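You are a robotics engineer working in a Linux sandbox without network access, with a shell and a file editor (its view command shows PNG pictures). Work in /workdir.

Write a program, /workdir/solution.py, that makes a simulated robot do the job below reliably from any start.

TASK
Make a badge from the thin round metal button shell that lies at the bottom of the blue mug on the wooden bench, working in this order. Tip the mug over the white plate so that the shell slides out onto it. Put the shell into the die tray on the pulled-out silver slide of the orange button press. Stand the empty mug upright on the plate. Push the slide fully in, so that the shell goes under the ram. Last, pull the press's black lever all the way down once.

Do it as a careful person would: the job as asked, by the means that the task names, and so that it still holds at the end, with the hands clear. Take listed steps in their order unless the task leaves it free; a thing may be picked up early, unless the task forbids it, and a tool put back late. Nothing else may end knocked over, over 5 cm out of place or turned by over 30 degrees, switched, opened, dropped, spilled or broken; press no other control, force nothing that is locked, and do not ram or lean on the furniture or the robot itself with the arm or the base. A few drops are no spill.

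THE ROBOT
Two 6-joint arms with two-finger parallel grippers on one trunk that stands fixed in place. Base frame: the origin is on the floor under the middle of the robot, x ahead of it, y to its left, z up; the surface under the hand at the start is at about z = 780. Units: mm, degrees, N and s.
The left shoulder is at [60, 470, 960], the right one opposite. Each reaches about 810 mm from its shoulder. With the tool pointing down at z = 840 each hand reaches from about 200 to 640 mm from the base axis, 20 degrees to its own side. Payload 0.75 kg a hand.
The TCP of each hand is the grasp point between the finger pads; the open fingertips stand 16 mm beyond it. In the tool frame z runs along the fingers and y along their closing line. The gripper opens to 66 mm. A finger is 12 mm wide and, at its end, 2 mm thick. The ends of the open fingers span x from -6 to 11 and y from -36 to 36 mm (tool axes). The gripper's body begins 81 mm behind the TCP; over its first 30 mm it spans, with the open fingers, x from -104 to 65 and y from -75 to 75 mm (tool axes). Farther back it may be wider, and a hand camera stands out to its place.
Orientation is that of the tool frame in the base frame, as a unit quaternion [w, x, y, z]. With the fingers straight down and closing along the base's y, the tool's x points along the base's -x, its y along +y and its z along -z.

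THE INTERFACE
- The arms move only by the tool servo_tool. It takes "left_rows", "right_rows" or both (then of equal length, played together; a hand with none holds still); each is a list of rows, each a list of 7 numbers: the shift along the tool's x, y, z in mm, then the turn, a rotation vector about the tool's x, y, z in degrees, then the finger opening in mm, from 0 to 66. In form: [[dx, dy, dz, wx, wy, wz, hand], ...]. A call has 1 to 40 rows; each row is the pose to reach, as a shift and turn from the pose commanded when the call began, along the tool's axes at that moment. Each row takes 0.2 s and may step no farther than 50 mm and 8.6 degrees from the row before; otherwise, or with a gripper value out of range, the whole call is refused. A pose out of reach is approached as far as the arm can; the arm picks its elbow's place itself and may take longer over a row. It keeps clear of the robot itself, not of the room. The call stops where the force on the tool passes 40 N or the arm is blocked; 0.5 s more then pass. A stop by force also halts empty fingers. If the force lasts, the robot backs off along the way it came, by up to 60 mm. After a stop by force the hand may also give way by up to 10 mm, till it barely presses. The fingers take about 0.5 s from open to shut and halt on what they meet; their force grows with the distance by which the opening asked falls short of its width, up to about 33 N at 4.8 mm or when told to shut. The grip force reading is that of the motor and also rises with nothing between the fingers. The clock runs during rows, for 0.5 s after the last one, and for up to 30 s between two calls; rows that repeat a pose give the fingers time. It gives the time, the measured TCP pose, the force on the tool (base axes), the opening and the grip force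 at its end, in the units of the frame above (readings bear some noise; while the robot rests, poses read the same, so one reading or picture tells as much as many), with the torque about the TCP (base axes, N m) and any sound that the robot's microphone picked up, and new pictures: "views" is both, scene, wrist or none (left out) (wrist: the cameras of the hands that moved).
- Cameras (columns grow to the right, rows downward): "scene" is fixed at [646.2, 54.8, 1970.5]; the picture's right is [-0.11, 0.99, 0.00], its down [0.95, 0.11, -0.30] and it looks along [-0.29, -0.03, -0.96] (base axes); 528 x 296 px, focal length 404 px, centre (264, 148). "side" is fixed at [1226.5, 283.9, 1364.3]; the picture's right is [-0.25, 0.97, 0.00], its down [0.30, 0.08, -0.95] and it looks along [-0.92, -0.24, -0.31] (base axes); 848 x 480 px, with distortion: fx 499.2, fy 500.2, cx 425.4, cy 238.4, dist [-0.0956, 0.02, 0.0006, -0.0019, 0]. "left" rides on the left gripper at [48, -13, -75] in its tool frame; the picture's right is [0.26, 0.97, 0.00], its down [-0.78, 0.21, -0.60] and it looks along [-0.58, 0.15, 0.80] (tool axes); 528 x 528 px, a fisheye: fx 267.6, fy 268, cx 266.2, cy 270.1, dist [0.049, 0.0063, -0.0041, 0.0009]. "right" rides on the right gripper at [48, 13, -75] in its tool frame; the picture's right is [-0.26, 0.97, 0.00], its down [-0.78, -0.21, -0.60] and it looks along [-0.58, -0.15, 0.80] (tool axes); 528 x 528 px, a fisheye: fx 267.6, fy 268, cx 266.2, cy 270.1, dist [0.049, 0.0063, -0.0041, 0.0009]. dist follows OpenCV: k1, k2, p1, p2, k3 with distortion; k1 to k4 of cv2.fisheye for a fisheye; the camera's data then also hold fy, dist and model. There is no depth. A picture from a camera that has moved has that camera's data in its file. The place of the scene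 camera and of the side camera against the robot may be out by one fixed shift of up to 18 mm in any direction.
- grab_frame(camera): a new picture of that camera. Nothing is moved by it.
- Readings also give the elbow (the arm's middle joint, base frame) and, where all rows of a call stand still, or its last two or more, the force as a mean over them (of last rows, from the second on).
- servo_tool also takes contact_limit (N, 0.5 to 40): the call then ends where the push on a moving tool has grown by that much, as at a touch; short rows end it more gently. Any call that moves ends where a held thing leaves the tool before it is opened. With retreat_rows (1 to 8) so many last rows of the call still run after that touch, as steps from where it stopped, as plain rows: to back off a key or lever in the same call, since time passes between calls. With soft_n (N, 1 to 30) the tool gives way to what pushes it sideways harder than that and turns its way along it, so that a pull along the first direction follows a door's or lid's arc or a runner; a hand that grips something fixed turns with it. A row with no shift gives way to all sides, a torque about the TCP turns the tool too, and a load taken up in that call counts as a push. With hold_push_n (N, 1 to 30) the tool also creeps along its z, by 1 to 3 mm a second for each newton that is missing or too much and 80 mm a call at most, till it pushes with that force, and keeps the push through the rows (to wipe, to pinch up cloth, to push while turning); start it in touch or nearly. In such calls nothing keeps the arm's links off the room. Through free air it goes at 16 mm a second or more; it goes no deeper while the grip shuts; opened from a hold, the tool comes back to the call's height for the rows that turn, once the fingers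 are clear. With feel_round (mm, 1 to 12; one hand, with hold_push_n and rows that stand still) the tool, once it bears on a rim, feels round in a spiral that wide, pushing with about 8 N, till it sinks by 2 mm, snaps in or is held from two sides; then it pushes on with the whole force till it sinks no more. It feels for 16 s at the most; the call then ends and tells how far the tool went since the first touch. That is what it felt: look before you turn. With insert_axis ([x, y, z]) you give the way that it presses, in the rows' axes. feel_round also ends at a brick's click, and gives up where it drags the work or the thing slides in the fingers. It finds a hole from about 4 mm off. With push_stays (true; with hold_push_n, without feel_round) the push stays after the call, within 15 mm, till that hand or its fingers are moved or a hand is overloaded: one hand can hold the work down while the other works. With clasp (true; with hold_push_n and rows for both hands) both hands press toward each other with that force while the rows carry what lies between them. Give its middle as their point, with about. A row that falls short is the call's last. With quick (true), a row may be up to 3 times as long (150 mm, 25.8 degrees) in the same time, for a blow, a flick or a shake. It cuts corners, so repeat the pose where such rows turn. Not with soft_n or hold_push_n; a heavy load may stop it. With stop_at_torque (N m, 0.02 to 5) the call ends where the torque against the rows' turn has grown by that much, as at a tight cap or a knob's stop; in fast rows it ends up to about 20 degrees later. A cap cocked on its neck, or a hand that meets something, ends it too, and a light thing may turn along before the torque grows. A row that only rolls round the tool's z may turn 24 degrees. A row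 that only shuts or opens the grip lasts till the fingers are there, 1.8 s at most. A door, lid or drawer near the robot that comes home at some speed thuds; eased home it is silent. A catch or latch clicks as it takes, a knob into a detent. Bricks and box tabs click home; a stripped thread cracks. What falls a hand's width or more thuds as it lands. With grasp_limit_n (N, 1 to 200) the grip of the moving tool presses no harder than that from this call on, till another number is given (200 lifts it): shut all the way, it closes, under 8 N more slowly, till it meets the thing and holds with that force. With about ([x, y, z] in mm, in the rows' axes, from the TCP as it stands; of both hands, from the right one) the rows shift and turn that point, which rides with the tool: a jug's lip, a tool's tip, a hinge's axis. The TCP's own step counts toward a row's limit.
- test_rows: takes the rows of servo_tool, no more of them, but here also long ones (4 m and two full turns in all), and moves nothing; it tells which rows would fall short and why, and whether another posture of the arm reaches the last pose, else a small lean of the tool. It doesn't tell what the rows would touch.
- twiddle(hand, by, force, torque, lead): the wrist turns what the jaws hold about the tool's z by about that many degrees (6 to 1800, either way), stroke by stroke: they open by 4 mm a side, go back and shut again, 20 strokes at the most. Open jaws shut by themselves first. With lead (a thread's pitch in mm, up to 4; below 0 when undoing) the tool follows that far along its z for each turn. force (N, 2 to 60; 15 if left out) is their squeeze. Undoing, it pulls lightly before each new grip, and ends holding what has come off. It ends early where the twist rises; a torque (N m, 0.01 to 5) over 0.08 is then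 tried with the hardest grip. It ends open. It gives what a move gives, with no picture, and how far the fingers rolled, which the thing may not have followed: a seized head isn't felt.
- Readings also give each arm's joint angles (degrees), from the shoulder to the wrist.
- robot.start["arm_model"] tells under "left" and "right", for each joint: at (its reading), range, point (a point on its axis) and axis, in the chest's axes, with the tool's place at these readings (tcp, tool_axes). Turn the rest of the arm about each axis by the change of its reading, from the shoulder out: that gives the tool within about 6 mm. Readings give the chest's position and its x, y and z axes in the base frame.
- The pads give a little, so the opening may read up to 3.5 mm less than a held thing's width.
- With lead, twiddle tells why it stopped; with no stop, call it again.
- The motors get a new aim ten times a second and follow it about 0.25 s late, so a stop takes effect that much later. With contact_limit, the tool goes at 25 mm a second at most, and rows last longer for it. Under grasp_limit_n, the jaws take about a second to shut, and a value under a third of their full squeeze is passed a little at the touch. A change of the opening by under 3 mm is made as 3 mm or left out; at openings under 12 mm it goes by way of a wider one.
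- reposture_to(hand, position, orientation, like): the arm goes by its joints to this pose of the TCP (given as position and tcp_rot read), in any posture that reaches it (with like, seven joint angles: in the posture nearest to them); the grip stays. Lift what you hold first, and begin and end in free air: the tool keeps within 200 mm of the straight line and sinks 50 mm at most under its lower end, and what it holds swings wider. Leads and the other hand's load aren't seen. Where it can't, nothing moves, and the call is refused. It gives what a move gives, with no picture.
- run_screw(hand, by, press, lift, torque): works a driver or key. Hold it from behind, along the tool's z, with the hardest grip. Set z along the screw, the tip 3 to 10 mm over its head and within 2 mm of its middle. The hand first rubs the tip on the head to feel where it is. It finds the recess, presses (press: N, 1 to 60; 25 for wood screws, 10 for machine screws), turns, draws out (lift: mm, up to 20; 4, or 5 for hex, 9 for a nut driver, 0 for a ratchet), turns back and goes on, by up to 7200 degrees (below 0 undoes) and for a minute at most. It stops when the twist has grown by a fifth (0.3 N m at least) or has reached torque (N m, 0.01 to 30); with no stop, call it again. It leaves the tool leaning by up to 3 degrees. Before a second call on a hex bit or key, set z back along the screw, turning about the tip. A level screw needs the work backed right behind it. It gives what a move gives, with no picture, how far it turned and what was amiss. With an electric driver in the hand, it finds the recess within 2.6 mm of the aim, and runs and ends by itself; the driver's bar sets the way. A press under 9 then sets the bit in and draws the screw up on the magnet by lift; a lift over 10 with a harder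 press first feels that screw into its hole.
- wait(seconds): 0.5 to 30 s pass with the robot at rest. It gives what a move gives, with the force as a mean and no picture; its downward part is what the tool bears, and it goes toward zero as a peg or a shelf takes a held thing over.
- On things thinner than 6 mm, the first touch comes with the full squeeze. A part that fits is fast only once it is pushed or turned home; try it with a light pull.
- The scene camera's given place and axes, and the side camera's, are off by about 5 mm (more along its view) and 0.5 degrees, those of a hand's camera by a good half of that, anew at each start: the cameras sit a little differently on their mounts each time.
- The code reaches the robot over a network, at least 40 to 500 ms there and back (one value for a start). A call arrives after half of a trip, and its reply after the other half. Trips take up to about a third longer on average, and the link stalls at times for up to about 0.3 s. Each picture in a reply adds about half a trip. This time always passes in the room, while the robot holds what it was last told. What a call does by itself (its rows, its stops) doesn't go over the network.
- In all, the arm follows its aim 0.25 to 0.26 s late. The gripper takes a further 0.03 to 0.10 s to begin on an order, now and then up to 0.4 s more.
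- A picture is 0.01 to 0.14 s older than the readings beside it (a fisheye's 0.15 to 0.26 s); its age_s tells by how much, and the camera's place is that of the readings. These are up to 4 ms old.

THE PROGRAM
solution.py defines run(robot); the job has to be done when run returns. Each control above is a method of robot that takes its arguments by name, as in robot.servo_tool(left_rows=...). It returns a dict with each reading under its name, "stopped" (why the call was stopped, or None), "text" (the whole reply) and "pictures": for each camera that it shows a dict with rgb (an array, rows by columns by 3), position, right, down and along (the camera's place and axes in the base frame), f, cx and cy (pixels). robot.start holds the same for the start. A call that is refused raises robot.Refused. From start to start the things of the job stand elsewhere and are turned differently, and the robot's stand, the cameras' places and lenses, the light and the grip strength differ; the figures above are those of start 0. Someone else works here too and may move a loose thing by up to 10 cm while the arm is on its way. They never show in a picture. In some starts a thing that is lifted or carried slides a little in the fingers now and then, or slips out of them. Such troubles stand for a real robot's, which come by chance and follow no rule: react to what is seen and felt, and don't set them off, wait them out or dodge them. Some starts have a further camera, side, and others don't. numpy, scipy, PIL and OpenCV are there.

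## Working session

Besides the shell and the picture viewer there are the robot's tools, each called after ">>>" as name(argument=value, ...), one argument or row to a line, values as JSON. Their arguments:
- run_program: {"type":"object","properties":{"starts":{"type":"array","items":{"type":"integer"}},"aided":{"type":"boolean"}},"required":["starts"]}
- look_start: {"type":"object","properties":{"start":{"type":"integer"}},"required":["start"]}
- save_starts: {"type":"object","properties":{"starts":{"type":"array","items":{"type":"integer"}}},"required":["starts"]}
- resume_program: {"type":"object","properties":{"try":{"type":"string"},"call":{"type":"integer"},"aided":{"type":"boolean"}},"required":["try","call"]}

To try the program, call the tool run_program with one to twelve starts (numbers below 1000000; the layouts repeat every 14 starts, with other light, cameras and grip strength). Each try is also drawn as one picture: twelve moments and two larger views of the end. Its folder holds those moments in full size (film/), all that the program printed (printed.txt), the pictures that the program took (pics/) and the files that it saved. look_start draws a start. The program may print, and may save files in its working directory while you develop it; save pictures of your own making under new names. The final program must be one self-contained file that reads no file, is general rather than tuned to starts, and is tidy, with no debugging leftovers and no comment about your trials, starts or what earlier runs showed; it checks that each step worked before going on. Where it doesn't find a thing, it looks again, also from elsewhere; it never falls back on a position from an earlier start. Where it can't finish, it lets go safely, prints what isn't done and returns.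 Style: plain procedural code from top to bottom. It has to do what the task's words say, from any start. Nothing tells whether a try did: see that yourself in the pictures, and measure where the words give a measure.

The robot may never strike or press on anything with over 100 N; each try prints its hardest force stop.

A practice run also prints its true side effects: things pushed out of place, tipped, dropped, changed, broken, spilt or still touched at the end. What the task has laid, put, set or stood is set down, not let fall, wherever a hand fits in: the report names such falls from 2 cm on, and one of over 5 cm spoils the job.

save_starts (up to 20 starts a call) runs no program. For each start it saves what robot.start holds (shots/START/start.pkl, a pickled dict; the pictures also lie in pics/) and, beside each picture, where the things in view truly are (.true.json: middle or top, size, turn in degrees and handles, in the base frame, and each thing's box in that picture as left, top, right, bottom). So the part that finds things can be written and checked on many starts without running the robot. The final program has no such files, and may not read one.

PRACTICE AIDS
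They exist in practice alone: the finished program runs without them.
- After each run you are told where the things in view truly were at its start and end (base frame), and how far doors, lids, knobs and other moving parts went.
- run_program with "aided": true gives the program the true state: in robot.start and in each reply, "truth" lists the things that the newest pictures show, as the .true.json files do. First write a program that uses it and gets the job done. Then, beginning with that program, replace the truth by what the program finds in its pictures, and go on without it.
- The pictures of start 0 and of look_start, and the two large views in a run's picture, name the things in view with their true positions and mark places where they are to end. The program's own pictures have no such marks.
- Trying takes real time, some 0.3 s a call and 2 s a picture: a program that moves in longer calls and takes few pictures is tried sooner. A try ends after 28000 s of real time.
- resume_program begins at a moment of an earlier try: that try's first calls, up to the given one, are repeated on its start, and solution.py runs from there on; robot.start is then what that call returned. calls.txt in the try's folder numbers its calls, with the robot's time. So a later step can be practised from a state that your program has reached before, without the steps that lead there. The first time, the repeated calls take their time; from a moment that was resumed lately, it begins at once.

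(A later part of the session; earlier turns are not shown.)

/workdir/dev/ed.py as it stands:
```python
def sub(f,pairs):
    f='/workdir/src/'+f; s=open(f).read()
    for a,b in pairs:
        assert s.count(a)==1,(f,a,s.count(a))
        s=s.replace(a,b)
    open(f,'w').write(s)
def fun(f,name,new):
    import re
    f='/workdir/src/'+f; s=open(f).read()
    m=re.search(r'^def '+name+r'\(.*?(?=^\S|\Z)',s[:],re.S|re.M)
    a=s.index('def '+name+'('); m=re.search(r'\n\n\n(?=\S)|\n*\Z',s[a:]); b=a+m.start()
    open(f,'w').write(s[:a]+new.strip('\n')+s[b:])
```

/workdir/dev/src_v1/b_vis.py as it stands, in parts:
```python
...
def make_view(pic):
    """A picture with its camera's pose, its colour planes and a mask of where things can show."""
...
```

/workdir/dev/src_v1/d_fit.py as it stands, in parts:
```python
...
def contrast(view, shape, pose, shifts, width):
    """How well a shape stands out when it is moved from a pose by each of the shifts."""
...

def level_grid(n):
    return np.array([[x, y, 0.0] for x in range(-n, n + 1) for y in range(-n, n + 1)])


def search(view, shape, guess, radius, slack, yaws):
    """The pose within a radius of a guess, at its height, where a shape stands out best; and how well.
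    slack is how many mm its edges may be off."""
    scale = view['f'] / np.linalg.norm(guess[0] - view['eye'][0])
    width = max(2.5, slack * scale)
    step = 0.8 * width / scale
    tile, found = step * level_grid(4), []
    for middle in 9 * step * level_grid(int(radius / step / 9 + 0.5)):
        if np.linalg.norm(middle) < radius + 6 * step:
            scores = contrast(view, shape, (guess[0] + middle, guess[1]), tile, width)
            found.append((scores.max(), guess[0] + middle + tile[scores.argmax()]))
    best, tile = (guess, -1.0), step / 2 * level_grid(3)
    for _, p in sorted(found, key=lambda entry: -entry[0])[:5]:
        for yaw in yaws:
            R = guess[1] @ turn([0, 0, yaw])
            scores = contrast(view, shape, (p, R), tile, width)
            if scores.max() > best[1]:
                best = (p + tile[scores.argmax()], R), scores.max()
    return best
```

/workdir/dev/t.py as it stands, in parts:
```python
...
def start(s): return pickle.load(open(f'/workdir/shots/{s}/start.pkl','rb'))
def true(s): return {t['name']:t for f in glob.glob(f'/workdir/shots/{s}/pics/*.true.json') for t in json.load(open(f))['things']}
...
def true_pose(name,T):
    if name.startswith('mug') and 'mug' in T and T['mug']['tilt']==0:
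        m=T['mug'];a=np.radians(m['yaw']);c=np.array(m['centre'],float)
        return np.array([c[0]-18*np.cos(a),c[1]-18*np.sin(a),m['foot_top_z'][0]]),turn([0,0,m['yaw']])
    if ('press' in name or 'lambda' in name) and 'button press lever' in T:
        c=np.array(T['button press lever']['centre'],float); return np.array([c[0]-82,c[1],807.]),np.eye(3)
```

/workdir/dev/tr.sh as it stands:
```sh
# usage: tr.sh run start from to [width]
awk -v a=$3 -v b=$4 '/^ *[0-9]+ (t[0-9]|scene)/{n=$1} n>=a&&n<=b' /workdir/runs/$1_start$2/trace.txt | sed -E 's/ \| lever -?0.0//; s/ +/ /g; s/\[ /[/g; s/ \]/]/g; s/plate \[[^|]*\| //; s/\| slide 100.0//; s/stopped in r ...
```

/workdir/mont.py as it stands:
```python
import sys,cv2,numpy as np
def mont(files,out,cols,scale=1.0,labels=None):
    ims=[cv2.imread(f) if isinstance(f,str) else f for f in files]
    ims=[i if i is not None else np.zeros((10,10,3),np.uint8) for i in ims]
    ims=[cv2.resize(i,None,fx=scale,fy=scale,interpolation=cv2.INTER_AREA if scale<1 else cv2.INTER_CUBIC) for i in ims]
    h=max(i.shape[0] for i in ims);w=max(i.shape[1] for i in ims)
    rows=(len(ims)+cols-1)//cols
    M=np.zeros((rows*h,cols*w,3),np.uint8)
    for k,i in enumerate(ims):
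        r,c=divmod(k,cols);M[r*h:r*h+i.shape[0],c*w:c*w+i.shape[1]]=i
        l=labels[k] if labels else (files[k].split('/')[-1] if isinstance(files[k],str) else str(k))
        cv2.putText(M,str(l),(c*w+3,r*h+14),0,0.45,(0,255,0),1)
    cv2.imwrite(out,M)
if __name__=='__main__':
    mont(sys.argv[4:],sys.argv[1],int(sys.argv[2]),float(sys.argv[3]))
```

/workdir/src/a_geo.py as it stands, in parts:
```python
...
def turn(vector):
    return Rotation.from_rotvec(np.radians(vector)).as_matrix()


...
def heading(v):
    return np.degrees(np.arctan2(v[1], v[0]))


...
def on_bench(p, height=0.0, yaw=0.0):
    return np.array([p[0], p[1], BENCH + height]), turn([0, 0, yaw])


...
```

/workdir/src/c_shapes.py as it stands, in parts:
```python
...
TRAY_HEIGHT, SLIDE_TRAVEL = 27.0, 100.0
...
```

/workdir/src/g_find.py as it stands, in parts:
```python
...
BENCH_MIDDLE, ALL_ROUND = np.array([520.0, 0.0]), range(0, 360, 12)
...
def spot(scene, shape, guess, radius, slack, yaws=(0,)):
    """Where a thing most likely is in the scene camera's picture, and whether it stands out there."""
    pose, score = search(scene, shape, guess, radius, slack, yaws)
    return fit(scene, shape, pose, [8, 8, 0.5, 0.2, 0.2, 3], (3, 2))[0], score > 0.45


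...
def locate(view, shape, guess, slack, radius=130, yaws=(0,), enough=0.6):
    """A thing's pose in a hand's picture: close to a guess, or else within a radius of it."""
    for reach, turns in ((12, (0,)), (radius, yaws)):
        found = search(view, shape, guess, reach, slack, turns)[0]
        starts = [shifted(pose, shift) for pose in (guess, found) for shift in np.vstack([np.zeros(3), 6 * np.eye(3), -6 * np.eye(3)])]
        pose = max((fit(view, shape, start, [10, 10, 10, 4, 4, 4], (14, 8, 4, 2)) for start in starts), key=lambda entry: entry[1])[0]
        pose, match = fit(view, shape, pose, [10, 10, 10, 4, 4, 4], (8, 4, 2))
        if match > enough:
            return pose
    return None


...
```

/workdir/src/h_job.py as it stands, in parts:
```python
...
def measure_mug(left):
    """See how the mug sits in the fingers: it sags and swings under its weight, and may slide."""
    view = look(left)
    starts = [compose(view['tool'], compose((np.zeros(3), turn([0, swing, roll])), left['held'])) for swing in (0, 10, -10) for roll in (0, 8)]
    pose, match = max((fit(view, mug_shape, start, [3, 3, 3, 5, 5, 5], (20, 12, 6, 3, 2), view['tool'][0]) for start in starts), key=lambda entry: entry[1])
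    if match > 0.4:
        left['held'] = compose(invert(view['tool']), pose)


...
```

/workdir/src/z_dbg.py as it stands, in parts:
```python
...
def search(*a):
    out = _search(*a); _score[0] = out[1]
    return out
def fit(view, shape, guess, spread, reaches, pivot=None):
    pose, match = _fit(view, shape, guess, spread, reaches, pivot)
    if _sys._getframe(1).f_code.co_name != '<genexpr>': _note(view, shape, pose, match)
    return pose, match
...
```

View /workdir/m.png

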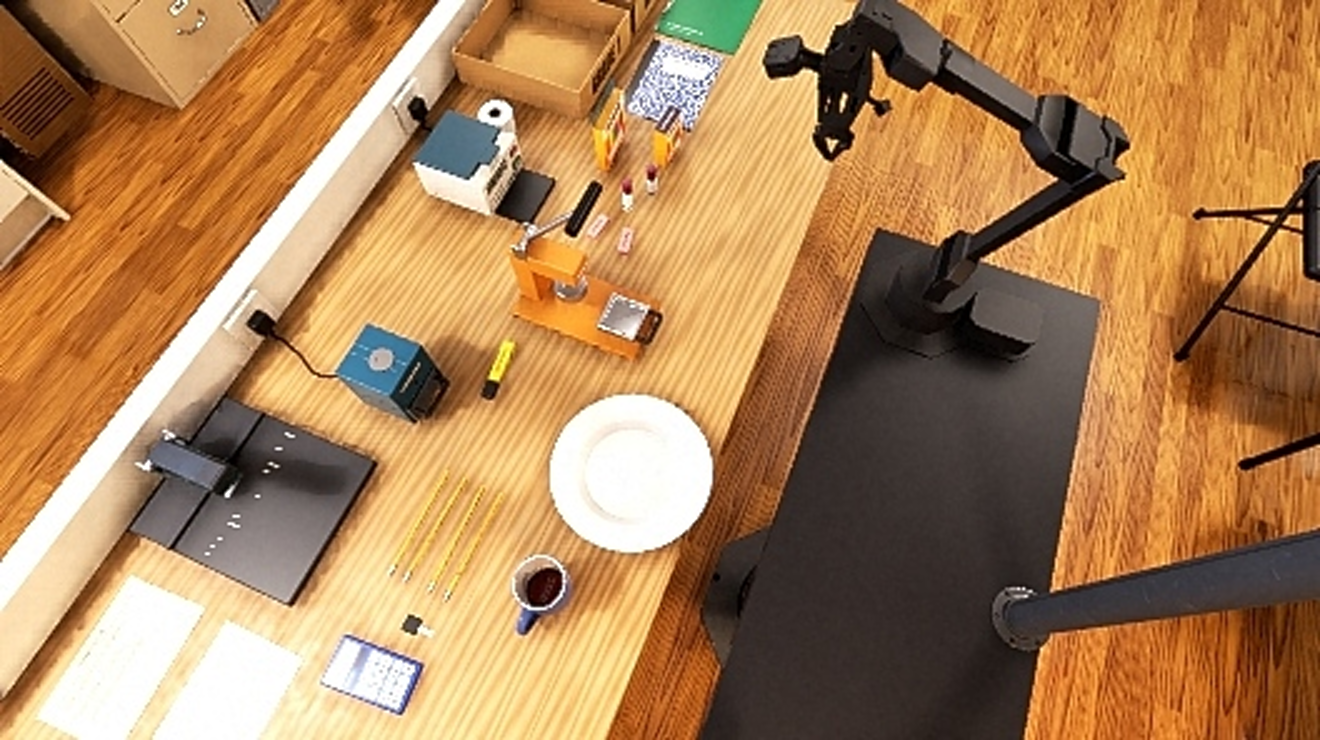

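>>> save_starts(
  starts=[303,404,505,606,707,808,909,1010,1111,1212,1313,1414,1515,1616,1717,1818,1919,2020,2121,2222],
)

```text
shots/303: start.pkl, pics/000_scene.true.json, pics/000_right.true.json, pics/000_left.true.json, pics/000_side.true.json
shots/404: start.pkl, pics/000_scene.true.json, pics/000_right.true.json, pics/000_left.true.json, pics/000_side.true.json
shots/505: start.pkl, pics/000_scene.true.json, pics/000_right.true.json, pics/000_left.true.json, pics/000_side.true.json
shots/606: start.pkl, pics/000_scene.true.json, pics/000_right.true.json, pics/000_left.true.json, pics/000_side.true.json
shots/707: start.pkl, pics/000_scene.true.json, pics/000_right.true.json, pics/000_left.true.json, pics/000_side.true.json
shots/808: start.pkl, pics/000_scene.true.json, pics/000_right.true.json, pics/000_left.true.json, pics/000_side.true.json
shots/909: start.pkl, pics/000_scene.true.json, pics/000_right.true.json, pics/000_left.true.json, pics/000_side.true.json
shots/1010: start.pkl, pics/000_scene.true.json, pics/000_right.true.json, pics/000_left.true.json, pics/000_side.true.json
shots/1111: start.pkl, pics/000_scene.true.json, pics/000_right.true.json, pics/000_left.true.json, pics/000_side.true.json
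shots/1212: start.pkl, pics/000_scene.true.json, pics/000_right.true.json, pics/000_left.true.json, pics/000_side.true.json
shots/1313: start.pkl, pics/000_scene.true.json, pics/000_right.true.json, pics/000_left.true.json, pics/000_side.true.json
shots/1414: start.pkl, pics/000_scene.true.json, pics/000_right.true.json, pics/000_left.true.json, pics/000_side.true.json
shots/1515: start.pkl, pics/000_scene.true.json, pics/000_right.true.json, pics/000_left.true.json, pics/000_side.true.json
shots/1616: start.pkl, pics/000_scene.true.json, pics/000_right.true.json, pics/000_left.true.json, pics/000_side.true.json
shots/1717: start.pkl, pics/000_scene.true.json, pics/000_right.true.json, pics/000_left.true.json, pics/000_side.true.json
shots/1818: start.pkl, pics/000_scene.true.json, pics/000_right.true.json, pics/000_left.true.json, pics/000_side.true.json
shots/1919: start.pkl, pics/000_scene.true.json, pics/000_right.true.json, pics/000_left.true.json, pics/000_side.true.json
shots/2020: start.pkl, pics/000_scene.true.json, pics/000_right.true.json, pics/000_left.true.json, pics/000_side.true.json
shots/2121: start.pkl, pics/000_scene.true.json, pics/000_right.true.json, pics/000_left.true.json, pics/000_side.true.json
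shots/2222: start.pkl, pics/000_scene.true.json, pics/000_right.true.json, pics/000_left.true.json, pics/000_side.true.json
```

>>> save_starts(
  starts=[3001,3002,3003,3004,3005,3006,3007,3008,3009,3010,3011,3012,3013,3014,3015,3016,3017,3018,3019,3020],
)

```text
shots/3001: start.pkl, pics/000_scene.true.json, pics/000_right.true.json, pics/000_left.true.json, pics/000_side.true.json
shots/3002: start.pkl, pics/000_scene.true.json, pics/000_right.true.json, pics/000_left.true.json, pics/000_side.true.json
shots/3003: start.pkl, pics/000_scene.true.json, pics/000_right.true.json, pics/000_left.true.json, pics/000_side.true.json
shots/3004: start.pkl, pics/000_scene.true.json, pics/000_right.true.json, pics/000_left.true.json, pics/000_side.true.json
shots/3005: start.pkl, pics/000_scene.true.json, pics/000_right.true.json, pics/000_left.true.json, pics/000_side.true.json
shots/3006: start.pkl, pics/000_scene.true.json, pics/000_right.true.json, pics/000_left.true.json, pics/000_side.true.json
shots/3007: start.pkl, pics/000_scene.true.json, pics/000_right.true.json, pics/000_left.true.json, pics/000_side.true.json
shots/3008: start.pkl, pics/000_scene.true.json, pics/000_right.true.json, pics/000_left.true.json, pics/000_side.true.json
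shots/3009: start.pkl, pics/000_scene.true.json, pics/000_right.true.json, pics/000_left.true.json, pics/000_side.true.json
shots/3010: start.pkl, pics/000_scene.true.json, pics/000_right.true.json, pics/000_left.true.json, pics/000_side.true.json
shots/3011: start.pkl, pics/000_scene.true.json, pics/000_right.true.json, pics/000_left.true.json, pics/000_side.true.json
shots/3012: start.pkl, pics/000_scene.true.json, pics/000_right.true.json, pics/000_left.true.json, pics/000_side.true.json
shots/3013: start.pkl, pics/000_scene.true.json, pics/000_right.true.json, pics/000_left.true.json, pics/000_side.true.json
shots/3014: start.pkl, pics/000_scene.true.json, pics/000_right.true.json, pics/000_left.true.json, pics/000_side.true.json
shots/3015: start.pkl, pics/000_scene.true.json, pics/000_right.true.json, pics/000_left.true.json, pics/000_side.true.json
shots/3016: start.pkl, pics/000_scene.true.json, pics/000_right.true.json, pics/000_left.true.json, pics/000_side.true.json
shots/3017: start.pkl, pics/000_scene.true.json, pics/000_right.true.json, pics/000_left.true.json, pics/000_side.true.json
shots/3018: start.pkl, pics/000_scene.true.json, pics/000_right.true.json, pics/000_left.true.json, pics/000_side.true.json
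shots/3019: start.pkl, pics/000_scene.true.json, pics/000_right.true.json, pics/000_left.true.json, pics/000_side.true.json
shots/3020: start.pkl, pics/000_scene.true.json, pics/000_right.true.json, pics/000_left.true.json, pics/000_side.true.json
```

```bash
cd /workdir; for s in 8 10 4 101 202; do echo == $s; grep -E "ease_slide|set_mug_down|release_mug" runs/014_start$s/trace.txt | sed -E 's/ +/ /g; s/\[ /[/g; s/q\[[^]]*\]//; s/stopped in row ([0-9]+) \([a-z ]*\): the force on the tool/STOP\1/' | cut -c1-120; done
```

```text
== 8
 74 t128 l set_mug_down/move [471 -15 863] err [-0.1 -2.5 0.5] 1d g7.7 F[2 -3 2]  
 75 t132 l stand_mug/set_mug_down [459 -5 839] err [5. 3.4 2. ] 2d g7.7 F[8 -9 0]  
 76 t133 l set_mug_down/lower [459 -5 840] err [4.9 2.6 6.3] 2d g7.7 F[4 -1 6]  
 77 t134 l set_mug_down/lower [459 -6 840] err [4.4 1.5 10.3] 1d g7.7 F[2 -1 7]  
 78 t135 l set_mug_down/relax [459 -6 840] g7.7 F[0 3 4]  
 79 t137 l set_mug_down/release_mug [457 -1 834] err [-2.8 1.5 -5.2] 0d g25.8 F[5 -12 -6]  
 80 t139 l set_mug_down/release_mug [432 12 838] err [-2.3 5. -13.5] 2d g25.7 F[9 -14 -10]  
 81 t141 l release_mug/move [402 23 854] err [-2.4 4.4 -12.1] 2d g49.6 F[8 -14 -10]  
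 82 t142 l release_mug/move [404 20 863] err [-1. 1.3 -2.6] 1d g49.6 F[0 0 -9]  
 83 t143 l set_mug_down/look [404 20 864] g49.6 F[1 0 -8]  
 84 t145 l set_mug_down/move [377 27 900] err [-0.8 -2. 3.1] 1d g49.6 F[8 -14 -10]  
 85 t147 l set_mug_down/move [379 28 951] err [1.4 0.6 1.1] 0d g49.6 F[8 -16 -7]  
 93 t161 r push_slide/ease_slide_home [552 -295 816] err [-1.5 3.5 -1.6] 1d g0.0 F[-13 -5 3]  
 94 t166 r push_slide/ease_slide_home [569 -293 816] err [-2.2 5.8 -1.9] 1d g0.0 F[-15 -4 4]  
 95 t168 r push_slide/ease_slide_home [574 -295 817] err [-0.3 3.8 -1.3] 0d g0.0 F[-15 -5 3]  
 96 t170 r push_slide/ease_slide_home [575 -294 817] err [-2.4 4.9 -1. ] 1d g0.0 F[-15 -4 2]  
 97 t172 r push_slide/ease_slide_home [576 -294 817] err [-4.5 4.9 -1.1] 1d g0.0 F[-28 -7 8]  
== 10
 74 t122 l set_mug_down/move [579 58 866] err [1.3 -0.6 3.5] 1d g7.6 F[0 -2 2]  
 75 t124 l set_mug_down/move [577 58 863] err [-0.3 -0.2 0.3] 0d g7.6 F[3 -4 3]  
 76 t128 l stand_mug/set_mug_down [554 61 839] err [2.7 0.6 3.3] 1d g7.6 F[15 -15 -12]  
 77 t130 l set_mug_down/lower [553 59 838] err [1.7 -1. 6.3] 1d g7.6 F[3 -1 5]  
 78 t131 l set_mug_down/lower [553 58 837] err [1.6 -1.9 9.4] 1d g7.6 F[-5 6 9]  
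 79 t132 l set_mug_down/relax [553 59 837] g7.6 F[-5 6 4]  
 80 t133 l set_mug_down/release_mug [551 64 831] err [-2.1 0.9 -4.6] 0d g25.8 F[9 -12 -4]  
 81 t136 l set_mug_down/release_mug [524 72 833] err [-3.1 3.4 -15.7] 2d g25.6 F[14 -13 -10]  
 82 t137 l release_mug/move [493 79 850] err [-3.3 2.4 -13.3] 1d g49.6 F[11 -13 -11]  
 83 t138 l release_mug/move [495 78 861] err [-0.6 1.4 -2.1] 0d g49.6 F[-1 2 -9]  
 84 t139 l set_mug_down/look [496 77 862] g49.6 F[-1 1 -9]  
 85 t142 l set_mug_down/move [470 84 896] err [0.6 0.6 1.8] 0d g49.6 F[9 -12 -8]  
 86 t143 l set_mug_down/move [470 84 951] err [-0.2 -0.5 0.7] 0d g49.6 F[11 -14 -7]  
 95 t158 r push_slide/ease_slide_home [648 -245 817] err [-2.2 0.9 -1.6] 0d g0.0 F[-24 -10 4]  
 96 t162 r push_slide/ease_slide_home [666 -245 815] err [-2.1 0.8 -3.7] 1d g0.0 F[-26 -11 3]  
 97 t164 r push_slide/ease_slide_home [670 -245 815] err [-0.8 1.4 -3.5] 0d g0.0 F[-27 -12 2]  ['heard: thud']
 98 t166 r push_slide/ease_slide_home [670 -245 815] err [-3.5 1.3 -3.6] 1d g0.0 F[-33 -12 4]  
 99 t167 r push_slide/ease_slide_home [671 -245 815] err [-6.4 1.5 -3.7] 1d g0.0 F[-4 0 3]  STOP5 passed its limit 
== 4
 77 t138 l set_mug_down/move [489 102 867] err [1.1 -3.3 3.5] 1d g8.2 F[3 0 2]  
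 78 t139 l set_mug_down/move [488 108 862] err [-0.3 2.2 -2.2] 0d g8.2 F[9 -12 -14]  
 79 t142 l stand_mug/set_mug_down [476 108 842] err [1.8 0.1 3.3] 1d g8.2 F[4 -3 2]  
 80 t144 l set_mug_down/lower [476 107 841] err [2.1 -0.4 6.4] 1d g8.2 F[-8 12 8]  
 81 t146 l set_mug_down/lower [476 104 841] err [2.1 -3.4 10.7] 1d g7.8 F[-4 4 8]  
 82 t146 l set_mug_down/relax [476 104 841] g7.8 F[4 -3 2]  
 83 t148 l set_mug_down/release_mug [475 108 837] err [-2.2 0.3 -3.7] 1d g26.1 F[6 -10 -8]  
 84 t150 l set_mug_down/release_mug [448 119 843] err [-3.4 3.3 -10.1] 1d g25.7 F[10 -10 -11]  
 85 t152 l release_mug/move [418 128 859] err [-2.2 3. -8.2] 1d g49.9 F[9 -11 -11]  
 86 t153 l set_mug_down/look [418 128 859] g49.9 F[9 -10 -10]  
 87 t155 l set_mug_down/move [393 135 893] err [1.2 0.2 1.2] 1d g49.9 F[9 -11 -10]  
 88 t156 l set_mug_down/move [392 135 953] err [-1.1 -0.1 3.4] 1d g49.9 F[8 -12 -7]  
 96 t171 r push_slide/ease_slide_home [604 -196 817] err [-0.3 2.7 -0.8] 0d g0.0 F[-23 -11 3]  
 97 t175 r push_slide/ease_slide_home [622 -195 816] err [-0.5 3.3 -2. ] 0d g0.0 F[-25 -13 2]  
 98 t177 r push_slide/ease_slide_home [625 -195 815] err [-0.9 3.5 -2.8] 0d g0.0 F[-26 -12 2]  
 99 t179 r push_slide/ease_slide_home [626 -195 815] err [-2.4 3.8 -2.8] 0d g0.0 F[-20 -9 4]  
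100 t182 r push_slide/ease_slide_home [627 -195 815] err [-4.2 3.8 -3. ] 0d g0.0 F[-2 -1 2]  STOP8 passed its limit 
== 101
 73 t125 l set_mug_down/move [518 66 858] err [-0.9 -3.3 0.2] 1d g7.2 F[-12 13 4]  
 74 t126 l set_mug_down/move [520 68 859] err [1.7 -1.2 1.3] 0d g7.2 F[10 -14 -9]  
 75 t131 l stand_mug/set_mug_down [493 70 841] err [2.6 0.5 5.8] 1d g7.2 F[12 -14 -9]  
 76 t133 l set_mug_down/lower [493 71 839] err [1.9 1.8 7.6] 1d g7.2 F[-1 5 7]  
 77 t134 l set_mug_down/lower [494 67 839] err [3.5 -2.4 11.8] 1d g7.2 F[-8 14 10]  
 78 t135 l set_mug_down/relax [494 67 839] g7.2 F[2 -5 1]  
 79 t136 l set_mug_down/release_mug [493 71 835] err [-1.2 -0.1 -2.9] 0d g26.3 F[6 -13 -5]  
 80 t139 l set_mug_down/release_mug [465 79 840] err [-2.4 4.3 -10.1] 1d g26.3 F[11 -13 -11]  
 81 t140 l release_mug/move [433 83 855] err [-2.4 3.6 -9.3] 1d g50.0 F[7 -11 -9]  
 82 t142 l release_mug/move [435 81 864] err [-0.4 1.4 -0.4] 1d g50.0 F[-3 1 -8]  
 83 t142 l set_mug_down/look [435 81 864] g50.0 F[-2 1 -8]  
 84 t144 l set_mug_down/move [408 87 896] err [-0.1 1.7 0.2] 0d g50.0 F[8 -13 -8]  
 85 t146 l set_mug_down/move [408 87 950] err [-0.4 -0.3 -0.2] 0d g50.0 F[8 -13 -7]  
 95 t162 r push_slide/ease_slide_home [600 -245 818] err [-0.7 2.6 0.3] 1d g0.0 F[-20 -10 3]  
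 96 t166 r push_slide/ease_slide_home [618 -245 817] err [-1.2 2.8 0.1] 1d g0.0 F[-21 -10 4]  
 97 t168 r push_slide/ease_slide_home [621 -245 817] err [-0.6 3.3 -0.1] 0d g0.0 F[-18 -8 4]  
 98 t170 r push_slide/ease_slide_home [624 -245 817] err [-0.8 3.4 -0.5] 1d g0.0 F[-29 -13 5]  
 99 t172 r push_slide/ease_slide_home [624 -245 817] err [-3.8 3.5 -0.5] 1d g0.0 F[-30 -11 5]  
100 t174 r push_slide/ease_slide_home [624 -245 817] err [-6.7 3.8 -0.6] 1d g0.0 F[12 6 3]  STOP8 passed its limit 
== 202
 78 t160 l set_mug_down/move [473 27 862] err [-2.1 -1.2 0.8] 0d g8.0 F[-9 16 3]  
 79 t164 l stand_mug/set_mug_down [466 32 839] err [4.3 1.1 3. ] 1d g8.0 F[7 -6 2]  
 80 t166 l set_mug_down/lower [466 31 839] err [3.7 1. 6.8] 2d g8.0 F[0 0 7]  
 81 t168 l set_mug_down/lower [466 29 839] err [4.2 -1.3 10.2] 2d g8.0 F[-7 14 9]  
 82 t169 l set_mug_down/relax [466 29 838] g8.0 F[2 -1 3]  
 83 t170 l set_mug_down/release_mug [465 34 833] err [-1.8 1.2 -4.3] 0d g26.2 F[8 -13 -7]  
 84 t173 l set_mug_down/release_mug [439 45 838] err [-2.2 4.3 -11.8] 2d g25.8 F[10 -14 -10]  
 85 t175 l release_mug/move [409 53 856] err [-1.3 2.8 -9. ] 1d g49.8 F[8 -13 -9]  
 86 t176 l set_mug_down/look [409 53 856] g49.8 F[7 -11 -9]  
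 87 t179 l set_mug_down/move [384 62 890] err [0.3 0.7 0.9] 1d g49.8 F[7 -14 -9]  
 88 t181 l set_mug_down/move [384 62 951] err [0.7 0.2 0.6] 0d g49.8 F[6 -15 -8]  
 96 t198 r push_slide/ease_slide_home [555 -251 815] err [-2.3 -2. -1.9] 1d g0.0 F[-14 -5 5]  
 97 t203 r push_slide/ease_slide_home [573 -250 815] err [-1.9 -0.9 -1.9] 1d g0.0 F[-17 -9 2]  
 98 t205 r push_slide/ease_slide_home [579 -250 815] err [0.4 -0.6 -2. ] 0d g0.0 F[-9 -4 4]  
 99 t207 r push_slide/ease_slide_home [580 -249 815] err [-1. -0.4 -1.8] 0d g0.0 F[-18 -10 4]  
100 t209 r push_slide/ease_slide_home [580 -249 815] err [-3.7 -0.3 -1.7] 1d g0.0 F[-24 -10 6]  
101 t211 r push_slide/ease_slide_home [580 -249 815] err [-6.7 -0.1 -2.2] 1d g0.0 F[-3 -1 3]  STOP7 passed its limit 
```

```bash
cd /workdir; cat > dev/s1.py <<'E'
exec(open('/workdir/dev/t.py').read())
import os
S=sorted(int(x) for x in os.listdir('shots'))
S=S[int(sys.argv[1])::2]
for s in S:
    st=start(s);T=true(s);sc=make_view(st['pictures']['scene'])
    m=true_pose('mug',T) if 'mug' in T else None; pr=true_pose('press',T)
    out=f"{s} cam {sc['eye'][0].round()} f{sc['f']:.0f}"
    for nm,shape,g,slack,yaws,tp in (('fm',filled_mug_shape,on_bench(BENCH_MIDDLE),5,ALL_ROUND,m),('m',mug_shape,on_bench(BENCH_MIDDLE),5,ALL_ROUND,m),('pl',plate_shape,on_bench(BENCH_MIDDLE),10,(0,),(np.array(T['dinner plate']['centre']),)),('pr',press_shape,on_bench(BENCH_MIDDLE,TRAY_HEIGHT),4,range(-45,46,5),pr)):
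        pose,score=search(sc,shape,g,480,slack,yaws); pose,match=fit(sc,shape,pose,[8,8,.5,.2,.2,3],(3,2))
        d=np.linalg.norm((pose[0]-tp[0])[:2]); out+=f" | {nm} {'BAD' if d>40 else ''}{d:.0f} s{score:.2f} m{match:.2f}"
    print(out,flush=True)
E
export OMP_NUM_THREADS=1; (python dev/s1.py 0 > /tmp/a0 & python dev/s1.py 1 > /tmp/a1; wait); cat /tmp/a0 /tmp/a1 | sort -n | sed -E 's/ +/ /g'
```

```text
0 cam [ 646. 55. 1970.] f404 | fm 15 s0.75 m0.68 | m 14 s0.69 m0.65 | pl 9 s1.00 m0.68 | pr 10 s0.69 m0.77
1 cam [ 593. -34. 2010.] f347 | fm 23 s0.76 m0.79 | m 23 s0.72 m0.78 | pl 19 s1.00 m1.00 | pr 18 s0.69 m0.83
2 cam [ 720. 218. 1949.] f392 | fm 6 s0.61 m0.66 | m 7 s0.54 m0.68 | pl 3 s1.00 m0.78 | pr 3 s0.68 m0.86
3 cam [ 495. -89. 2014.] f358 | fm 14 s0.74 m0.78 | m 14 s0.72 m0.81 | pl 16 s1.00 m0.92 | pr 14 s0.84 m0.91
4 cam [ 780. 112. 1953.] f407 | fm 18 s0.68 m0.73 | m 19 s0.64 m0.72 | pl 17 s1.00 m1.00 | pr 17 s0.66 m0.81
5 cam [ 475. -265. 1968.] f374 | fm 16 s0.73 m0.81 | m 16 s0.73 m0.81 | pl 12 s1.00 m0.99 | pr 13 s0.72 m0.74
6 cam [ 268. 35. 1995.] f314 | fm 5 s0.67 m0.74 | m 6 s0.61 m0.75 | pl 11 s1.00 m0.76 | pr 3 s0.78 m0.92
7 cam [ 313. -271. 1968.] f376 | fm 26 s0.66 m0.84 | m 25 s0.68 m0.84 | pl 22 s1.00 m1.00 | pr 23 s0.77 m0.85
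8 cam [ 300. 301. 1950.] f290 | fm 14 s0.68 m0.66 | m 11 s0.61 m0.66 | pl 8 s1.00 m1.00 | pr 9 s0.65 m0.77
9 cam [ 729. 14. 1946.] f407 | fm 8 s0.68 m0.70 | m 7 s0.68 m0.71 | pl 9 s1.00 m1.00 | pr 12 s0.71 m0.80
10 cam [ 612. -90. 2032.] f303 | fm 17 s0.74 m0.73 | m 16 s0.72 m0.76 | pl 13 s1.00 m1.00 | pr 14 s0.73 m0.80
11 cam [ 501. -130. 2010.] f323 | fm 21 s0.72 m0.74 | m 18 s0.73 m0.89 | pl 16 s1.00 m0.94 | pr 16 s0.84 m0.87
12 cam [ 268. 390. 2302.] f407 | fm 11 s0.66 m0.64 | m BAD253 s0.68 m0.70 | pl 21 s1.00 m0.96 | pr 16 s0.72 m0.90
13 cam [ 587. 67. 1989.] f403 | fm 20 s0.73 m0.75 | m 22 s0.71 m0.76 | pl 21 s1.00 m1.00 | pr 20 s0.69 m0.83
14 cam [ 305. -258. 1962.] f407 | fm 13 s0.71 m0.89 | m 12 s0.74 m0.85 | pl 8 s1.00 m0.69 | pr 9 s0.78 m0.84
15 cam [ 623. -11. 2005.] f386 | fm 10 s0.75 m0.75 | m 9 s0.71 m0.77 | pl 8 s1.00 m1.00 | pr 9 s0.73 m0.80
16 cam [ 594. 34. 2005.] f398 | fm 10 s0.73 m0.73 | m 11 s0.65 m0.78 | pl 11 s1.00 m1.00 | pr 11 s0.76 m0.81
17 cam [ 560. -67. 2010.] f310 | fm 15 s0.72 m0.78 | m 15 s0.71 m0.81 | pl 11 s1.00 m0.97 | pr 14 s0.77 m0.86
18 cam [ 635. 64. 2000.] f396 | fm 17 s0.73 m0.69 | m 16 s0.69 m0.69 | pl 22 s1.00 m0.98 | pr 21 s0.69 m0.76
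19 cam [ 498. -51. 2004.] f407 | fm 13 s0.74 m0.76 | m 13 s0.72 m0.81 | pl 10 s1.00 m1.00 | pr 10 s0.78 m0.83
303 cam [ 260. 281. 1950.] f280 | fm BAD500 s0.63 m0.44 | m BAD503 s0.59 m0.47 | pl 11 s1.00 m0.68 | pr 16 s0.70 m0.89
404 cam [ 684. 271. 1979.] f365 | fm 16 s0.64 m0.71 | m 16 s0.53 m0.68 | pl 10 s1.00 m1.00 | pr 11 s0.73 m0.81
505 cam [ 808. 42. 1950.] f407 | fm 8 s0.69 m0.77 | m 8 s0.67 m0.74 | pl 1 s1.00 m0.67 | pr 2 s0.70 m0.78
606 cam [ 592. -60. 2008.] f407 | fm 28 s0.77 m0.79 | m 30 s0.76 m0.89 | pl 32 s1.00 m0.95 | pr 28 s0.79 m0.82
707 cam [ 604. 106. 2005.] f407 | fm 19 s0.71 m0.76 | m 19 s0.66 m0.78 | pl 16 s1.00 m1.00 | pr 15 s0.76 m0.86
808 cam [ 732. 256. 1980.] f392 | fm 19 s0.63 m0.68 | m 18 s0.53 m0.65 | pl 17 s1.00 m0.99 | pr 20 s0.68 m0.77
909 cam [ 616. 303. 1933.] f335 | fm 15 s0.56 m0.64 | m BAD753 s0.52 m0.47 | pl 15 s1.00 m1.00 | pr 14 s0.68 m0.83
1010 cam [ 546. -94. 2008.] f407 | fm 27 s0.76 m0.84 | m 29 s0.74 m0.82 | pl 31 s1.00 m0.93 | pr 29 s0.70 m0.85
1111 cam [ 649. 172. 1961.] f407 | fm 14 s0.68 m0.68 | m 14 s0.59 m0.66 | pl 13 s1.00 m0.64 | pr 12 s0.67 m0.82
1212 cam [ 313. 11. 2003.] f285 | fm BAD470 s0.64 m0.42 | m 14 s0.58 m0.77 | pl 11 s1.00 m0.94 | pr 10 s0.70 m0.88
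1313 cam [ 817. 54. 1946.] f407 | fm 14 s0.67 m0.70 | m 13 s0.63 m0.74 | pl 16 s1.00 m0.98 | pr 19 s0.68 m0.78
1414 cam [ 748. 40. 1936.] f407 | fm 12 s0.69 m0.69 | m 13 s0.63 m0.66 | pl 13 s1.00 m0.99 | pr 12 s0.68 m0.76
1515 cam [ 580. 44. 2009.] f399 | fm 30 s0.77 m0.80 | m 30 s0.70 m0.82 | pl 24 s1.00 m0.87 | pr 26 s0.73 m0.87
1616 cam [ 580. 135. 1980.] f407 | fm 19 s0.71 m0.71 | m 18 s0.62 m0.71 | pl 23 s1.00 m0.99 | pr 25 s0.64 m0.81
1717 cam [ 601. 110. 1978.] f407 | fm 11 s0.71 m0.71 | m 11 s0.63 m0.70 | pl 18 s1.00 m0.73 | pr 13 s0.73 m0.86
1818 cam [ 604. -37. 2030.] f337 | fm 6 s0.75 m0.79 | m 4 s0.73 m0.81 | pl 5 s1.00 m1.00 | pr 7 s0.75 m0.87
1919 cam [ 330. 232. 1982.] f288 | fm BAD471 s0.60 m0.38 | m BAD254 s0.60 m0.64 | pl 11 s1.00 m0.92 | pr 6 s0.72 m0.91
2020 cam [ 336. 359. 1943.] f285 | fm 8 s0.63 m0.68 | m BAD481 s0.59 m0.37 | pl 13 s1.00 m1.00 | pr 10 s0.70 m0.93
2121 cam [ 548. -70. 2016.] f395 | fm 20 s0.75 m0.76 | m 19 s0.75 m0.78 | pl 19 s1.00 m0.89 | pr 20 s0.79 m0.83
2222 cam [ 476. -105. 2035.] f407 | fm 12 s0.71 m0.89 | m 14 s0.70 m0.86 | pl 11 s1.00 m1.00 | pr 8 s0.79 m0.89
3001 cam [ 321. -277. 1963.] f407 | fm 22 s0.71 m0.89 | m 24 s0.71 m0.88 | pl 25 s1.00 m0.97 | pr 23 s0.78 m0.88
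3002 cam [ 569. 65. 1990.] f407 | fm 28 s0.73 m0.72 | m 28 s0.67 m0.76 | pl 27 s1.00 m0.75 | pr 27 s0.73 m0.83
3003 cam [ 427. -201. 1999.] f407 | fm 14 s0.72 m0.90 | m 15 s0.73 m0.90 | pl 16 s1.00 m0.96 | pr 15 s0.75 m0.82
3004 cam [ 335. -33. 2004.] f300 | fm 16 s0.64 m0.73 | m 16 s0.58 m0.76 | pl 10 s1.00 m1.00 | pr 10 s0.71 m0.87
3005 cam [ 538. -3. 1996.] f317 | fm 15 s0.73 m0.77 | m 14 s0.69 m0.80 | pl 9 s1.00 m0.79 | pr 13 s0.72 m0.84
3006 cam [ 372. 158. 2018.] f292 | fm 24 s0.61 m0.66 | m BAD244 s0.55 m0.63 | pl 21 s1.00 m0.94 | pr 24 s0.75 m0.92
3007 cam [ 491. -386. 2310.] f407 | fm 25 s0.71 m0.89 | m 27 s0.74 m0.91 | pl 27 s1.00 m1.00 | pr 27 s0.83 m0.87
3008 cam [ 814. -54. 1983.] f407 | fm 11 s0.70 m0.70 | m 9 s0.70 m0.71 | pl 10 s1.00 m1.00 | pr 12 s0.63 m0.77
3009 cam [ 688. 139. 1955.] f407 | fm 14 s0.70 m0.67 | m 14 s0.66 m0.67 | pl 11 s1.00 m0.95 | pr 11 s0.69 m0.78
3010 cam [ 649. 79. 1968.] f407 | fm 14 s0.74 m0.69 | m 10 s0.68 m0.61 | pl 15 s1.00 m0.72 | pr 11 s0.70 m0.81
3011 cam [ 566. -9. 2014.] f407 | fm 16 s0.74 m0.74 | m 15 s0.69 m0.77 | pl 22 s1.00 m0.78 | pr 21 s0.73 m0.84
3012 cam [ 539. -224. 1986.] f337 | fm 14 s0.75 m0.78 | m 12 s0.76 m0.89 | pl 7 s1.00 m0.93 | pr 11 s0.82 m0.87
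3013 cam [ 679. 176. 1973.] f407 | fm 23 s0.70 m0.65 | m 15 s0.61 m0.63 | pl 19 s1.00 m1.00 | pr 21 s0.65 m0.79
3014 cam [ 624. 93. 2000.] f366 | fm 14 s0.73 m0.76 | m 14 s0.68 m0.78 | pl 12 s1.00 m0.62 | pr 18 s0.72 m0.78
3015 cam [ 245. 156. 1982.] f279 | fm 29 s0.58 m0.66 | m BAD260 s0.57 m0.60 | pl 26 s1.00 m1.00 | pr 29 s0.71 m0.92
3016 cam [ 541. 34. 1997.] f389 | fm 16 s0.72 m0.78 | m 16 s0.65 m0.79 | pl 21 s1.00 m0.98 | pr 19 s0.71 m0.77
3017 cam [ 331. -232. 1982.] f370 | fm 15 s0.66 m0.88 | m 16 s0.70 m0.88 | pl 15 s1.00 m1.00 | pr 12 s0.78 m0.89
3018 cam [ 329. 318. 1947.] f290 | fm 10 s0.67 m0.76 | m BAD472 s0.63 m0.52 | pl 16 s1.00 m0.99 | pr 13 s0.68 m0.92
3019 cam [ 312. -191. 1982.] f407 | fm 19 s0.71 m0.84 | m 17 s0.71 m0.86 | pl 18 s1.00 m0.94 | pr 18 s0.79 m0.85
3020 cam [ 688. 260. 1988.] f376 | fm 10 s0.60 m0.63 | m 10 s0.50 m0.62 | pl 8 s1.00 m0.67 | pr 12 s0.68 m0.76
```

```bash
cd /workdir; python - <<'E'
exec(open('dev/ed.py').read())
fun('d_fit.py','search','''
def search(view, shape, guess, radius, slack, yaws):
    """The poses within a radius of a guess, at its height, where a shape stands out; each with how well, the best first.
    slack is how many mm its edges may be off."""
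    scale = view['f'] / np.linalg.norm(guess[0] - view['eye'][0])
    width = max(2.5, slack * scale)
    step = 0.8 * width / scale
    tile, rough = step * level_grid(4), []
    for middle in 9 * step * level_grid(int(radius / step / 9 + 0.5)):
        if np.linalg.norm(middle) < radius + 6 * step:
            scores = contrast(view, shape, (guess[0] + middle, guess[1]), tile, width)
            rough.append((guess[0] + middle + tile[scores.argmax()], scores.max()))
    tile, found = step / 2 * level_grid(3), []
    for p, _ in best_first(rough)[:8]:
        turned = [guess[1] @ turn([0, 0, yaw]) for yaw in yaws]
        scores = np.array([contrast(view, shape, (p, R), tile, width) for R in turned])
        i, k = np.unravel_index(scores.argmax(), scores.shape)
        found.append(((p + tile[k], turned[i]), scores.max()))
    return best_first(found)
''')
sub('d_fit.py',[("def level_grid(n):",'''def best_first(rated):
    return sorted(rated, key=lambda entry: -entry[1])


def level_grid(n):''')])
sub('g_find.py',[("pose, score = search(scene, shape, guess, radius, slack, yaws)","pose, score = search(scene, shape, guess, radius, slack, yaws)[0]"),
("found = search(view, shape, guess, reach, slack, turns)[0]","found = search(view, shape, guess, reach, slack, turns)[0][0]"),
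("pose = max((fit(view, shape, start, [10, 10, 10, 4, 4, 4], (14, 8, 4, 2)) for start in starts), key=lambda entry: entry[1])[0]","pose = best_first(fit(view, shape, start, [10, 10, 10, 4, 4, 4], (14, 8, 4, 2)) for start in starts)[0][0]")])
sub('h_job.py',[("pose, match = max((fit(view, mug_shape, start, [3, 3, 3, 5, 5, 5], (20, 12, 6, 3, 2), view['tool'][0]) for start in starts), key=lambda entry: entry[1])","pose, match = best_first(fit(view, mug_shape, start, [3, 3, 3, 5, 5, 5], (20, 12, 6, 3, 2), view['tool'][0]) for start in starts)[0]")])
sub('z_dbg.py',[("_score[0] = out[1]","_score[0] = out[0][1]")])
E
cat > dev/s2.py <<'E'
exec(open('/workdir/dev/t.py').read())
import os
S=sorted(int(x) for x in os.listdir('shots'))
S=S[int(sys.argv[1])::2]
for s in S:
    st=start(s);T=true(s);sc=make_view(st['pictures']['scene'])
    m=true_pose('mug',T)
    out=f"{s} f{sc['f']:.0f}"
    for shape in (filled_mug_shape,mug_shape):
        t0=time.time();C=[]
        for pose,score in search(sc,shape,on_bench([460,280]),360,5,ALL_ROUND):
            pose,match=fit(sc,shape,pose,[8,8,.5,.2,.2,3],(3,2)); C.append((np.linalg.norm((pose[0]-m[0])[:2]),score,match,(heading(pose[1][:,0])-90+180)%360-180))
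        g=[c for c in C if c[0]<40];b=[c for c in C if c[0]>=60]
        g=max(g,key=lambda c:c[1]+c[2],default=(0,0,0,0));b=max(b,key=lambda c:c[1]+c[2],default=(0,0,0,0))
        out+=f" | {g[1]:.2f}+{g[2]:.2f} y{g[3]:.0f} vs {b[0]:.0f} {b[1]:.2f}+{b[2]:.2f} = {g[1]+g[2]-b[1]-b[2]:.2f}"
    print(out,flush=True)
E
export OMP_NUM_THREADS=1; time (python dev/s2.py 0 > /tmp/a0 & python dev/s2.py 1 > /tmp/a1; wait); cat /tmp/a0 /tmp/a1 | sort -k9,9g | head -16;  cat /tmp/a0 /tmp/a1 | awk '{print $5}' | sort | uniq -c | tr '\n' ' '
```

```text
0 f404 | 0.75+0.68 y4 vs 258 0.44+0.51 = 0.49 | 0.69+0.65 y4 vs 261 0.59+0.49 = 0.27
1 f347 | 0.75+0.78 y3 vs 332 0.50+0.52 = 0.51 | 0.72+0.78 y3 vs 332 0.59+0.62 = 0.29
10 f303 | 0.74+0.73 y3 vs 338 0.38+0.34 = 0.76 | 0.72+0.76 y3 vs 261 0.44+0.55 = 0.49
1010 f407 | 0.75+0.84 y3 vs 295 0.49+0.46 = 0.64 | 0.73+0.82 y4 vs 297 0.61+0.50 = 0.44
11 f323 | 0.72+0.74 y3 vs 261 0.30+0.35 = 0.80 | 0.73+0.89 y1 vs 261 0.43+0.44 = 0.75
1111 f407 | 0.67+0.68 y-1 vs 69 0.32+0.36 = 0.68 | 0.59+0.61 y4 vs 226 0.31+0.31 = 0.58
12 f407 | 0.65+0.64 y4 vs 253 0.44+0.53 = 0.32 | 0.57+0.60 y6 vs 253 0.68+0.69 = -0.19
1212 f285 | 0.63+0.69 y4 vs 238 0.35+0.35 = 0.63 | 0.58+0.77 y3 vs 238 0.48+0.47 = 0.40
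13 f403 | 0.75+0.75 y2 vs 230 0.42+0.59 = 0.48 | 0.70+0.75 y3 vs 234 0.49+0.58 = 0.39
1313 f407 | 0.66+0.69 y-1 vs 252 0.43+0.36 = 0.57 | 0.63+0.72 y2 vs 251 0.60+0.32 = 0.43
14 f407 | 0.70+0.89 y-1 vs 270 0.50+0.55 = 0.53 | 0.74+0.85 y-1 vs 270 0.62+0.68 = 0.29
1414 f407 | 0.70+0.69 y-1 vs 248 0.36+0.53 = 0.50 | 0.64+0.68 y1 vs 253 0.49+0.41 = 0.41
15 f386 | 0.74+0.75 y3 vs 78 0.37+0.38 = 0.74 | 0.71+0.77 y3 vs 266 0.46+0.46 = 0.56
1515 f399 | 0.78+0.80 y3 vs 269 0.40+0.44 = 0.73 | 0.72+0.81 y4 vs 302 0.34+0.54 = 0.65
16 f398 | 0.72+0.74 y3 vs 254 0.30+0.46 = 0.70 | 0.65+0.77 y4 vs 241 0.43+0.45 = 0.54
1616 f407 | 0.70+0.71 y2 vs 82 0.42+0.42 = 0.58 | 0.62+0.71 y3 vs 336 0.37+0.44 = 0.51
      3 y-0       8 y-1       6 y-2       2 y-3       1 y-4       1 y0       6 y1      10 y2      16 y3       6 y4       1 y6 
real	0m58.804s
user	1m50.524s
sys	0m0.182s
```

```bash
cd /workdir; cat /tmp/a0 /tmp/a1 | sort -k10,10g | head -6; echo; cat /tmp/a0 /tmp/a1 | sort -k18,18g | head -8
```

```text
12 f407 | 0.65+0.64 y4 vs 253 0.44+0.53 = 0.32 | 0.57+0.60 y6 vs 253 0.68+0.69 = -0.19
3010 f407 | 0.74+0.67 y3 vs 241 0.35+0.67 = 0.39 | 0.67+0.62 y1 vs 245 0.47+0.62 = 0.20
3015 f279 | 0.59+0.65 y3 vs 260 0.41+0.44 = 0.39 | 0.50+0.67 y2 vs 260 0.59+0.59 = -0.01
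3006 f292 | 0.61+0.66 y2 vs 245 0.40+0.47 = 0.40 | 0.53+0.61 y0 vs 245 0.56+0.64 = -0.06
1919 f288 | 0.57+0.74 y2 vs 254 0.42+0.48 = 0.41 | 0.48+0.65 y-1 vs 254 0.58+0.64 = -0.09
9 f407 | 0.68+0.70 y-0 vs 323 0.38+0.58 = 0.42 | 0.67+0.71 y2 vs 311 0.44+0.58 = 0.37

12 f407 | 0.65+0.64 y4 vs 253 0.44+0.53 = 0.32 | 0.57+0.60 y6 vs 253 0.68+0.69 = -0.19
2020 f285 | 0.60+0.68 y2 vs 227 0.29+0.45 = 0.53 | 0.49+0.63 y2 vs 291 0.54+0.75 = -0.16
1919 f288 | 0.57+0.74 y2 vs 254 0.42+0.48 = 0.41 | 0.48+0.65 y-1 vs 254 0.58+0.64 = -0.09
3006 f292 | 0.61+0.66 y2 vs 245 0.40+0.47 = 0.40 | 0.53+0.61 y0 vs 245 0.56+0.64 = -0.06
3015 f279 | 0.59+0.65 y3 vs 260 0.41+0.44 = 0.39 | 0.50+0.67 y2 vs 260 0.59+0.59 = -0.01
303 f280 | 0.60+0.71 y-1 vs 252 0.36+0.40 = 0.55 | 0.49+0.65 y-1 vs 252 0.52+0.53 = 0.08
8 f290 | 0.69+0.63 y1 vs 250 0.33+0.54 = 0.45 | 0.63+0.65 y6 vs 287 0.55+0.64 = 0.09
3010 f407 | 0.74+0.67 y3 vs 241 0.35+0.67 = 0.39 | 0.67+0.62 y1 vs 245 0.47+0.62 = 0.20
```

```bash
cd /workdir; grep -h -A3 "scene.*align_scene\|scene.*load_press\|scene.*find_plate" runs/014_start*/trace.txt runs/012_start*/trace.txt | grep -E "^    fit (mug|press|plate)" | awk '{print $2,$3,$4}' | sort | uniq -c | awk '{printf "%s:%s,%s ", $2,$3,$4}'; echo; grep -n "spot\|BENCH_MIDDLE" src/[a-y]*.py | cut -c1-170
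```

```text
mug:s0.37,m0.50 mug:s0.45,m0.66 mug:s0.47,m0.68 mug:s0.50,m0.73 mug:s0.58,m0.76 mug:s0.59,m0.73 mug:s0.60,m0.59 mug:s0.61,m0.66 mug:s0.61,m0.73 mug:s0.65,m0.69 mug:s0.70,m0.64 plate:s0.83,m0.80 plate:s0.83,m0.83 plate:s0.83,m0.88 plate:s0.84,m0.77 plate:s0.84,m0.90 plate:s0.87,m0.90 plate:s0.89,m0.90 plate:s0.90,m0.90 plate:s0.90,m0.95 plate:s0.91,m0.89 plate:s0.91,m0.92 plate:s0.92,m0.88 plate:s0.92,m0.89 plate:s0.93,m0.91 plate:s0.93,m0.93 plate:s0.94,m0.90 plate:s0.94,m0.93 plate:s0.98,m0.93 plate:s1.00,m0.82 plate:s1.00,m0.83 plate:s1.00,m0.84 plate:s1.00,m0.94 plate:s1.00,m0.95 plate:s1.00,m0.96 plate:s1.00,m0.99 plate:s1.00,m1.00 press:s0.57,m0.70 press:s0.59,m0.80 press:s0.61,m0.71 press:s0.61,m0.81 press:s0.62,m0.71 press:s0.62,m0.78 press:s0.63,m0.73 press:s0.63,m0.77 press:s0.63,m0.81 press:s0.64,m0.73 press:s0.64,m0.76 press:s0.64,m0.77 press:s0.66,m0.86 press:s0.68,m0.79 press:s0.68,m0.81 press:s0.69,m0.82 press:s0.69,m0.91 press:s0.69,m0.92 press:s0.70,m0.90 press:s0.71,m0.73 press:s0.71,m0.79 press:s0.71,m0.81 press:s0.74,m0.83 press:s0.75,m0.85 press:s0.78,m0.96 press:s0.80,m0.95 
src/g_find.py:5:BENCH_MIDDLE, ALL_ROUND = np.array([520.0, 0.0]), range(0, 360, 12)
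src/g_find.py:14:def spot(scene, shape, guess, radius, slack, yaws=(0,)):
src/g_find.py:22:    seen, sure = spot(scene_view(arm), shape, pose, 30, 4)
src/g_find.py:27:def spot_mug(scene, shape):
src/g_find.py:28:    return spot(scene, shape, on_bench(BENCH_MIDDLE), 480, 5, ALL_ROUND)[0]
src/h_job.py:36:            mug = spot_mug(scene_view(left), mug_shape)
src/h_job.py:100:    seen, sure = spot(scene_view(left), plate_shape, on_bench(plate), 200, 10)
src/h_job.py:181:            or seek(right, shell_shape, spot(scene_view(right), shell_shape, guess, 400, 4)[0], 4, press))
src/h_job.py:281:                    press = spot(scene_view(right), press_shape, press, 130, 4, range(-20, 21, 5))[0]
src/h_job.py:454:    home = spot_mug(scene, filled_mug_shape)
src/h_job.py:455:    plate = spot(scene, plate_shape, on_bench(BENCH_MIDDLE), 480, 10)[0][0]
src/h_job.py:456:    press = spot(scene, press_shape, on_bench(BENCH_MIDDLE, TRAY_HEIGHT), 480, 4, range(-45, 46, 5))[0]
```

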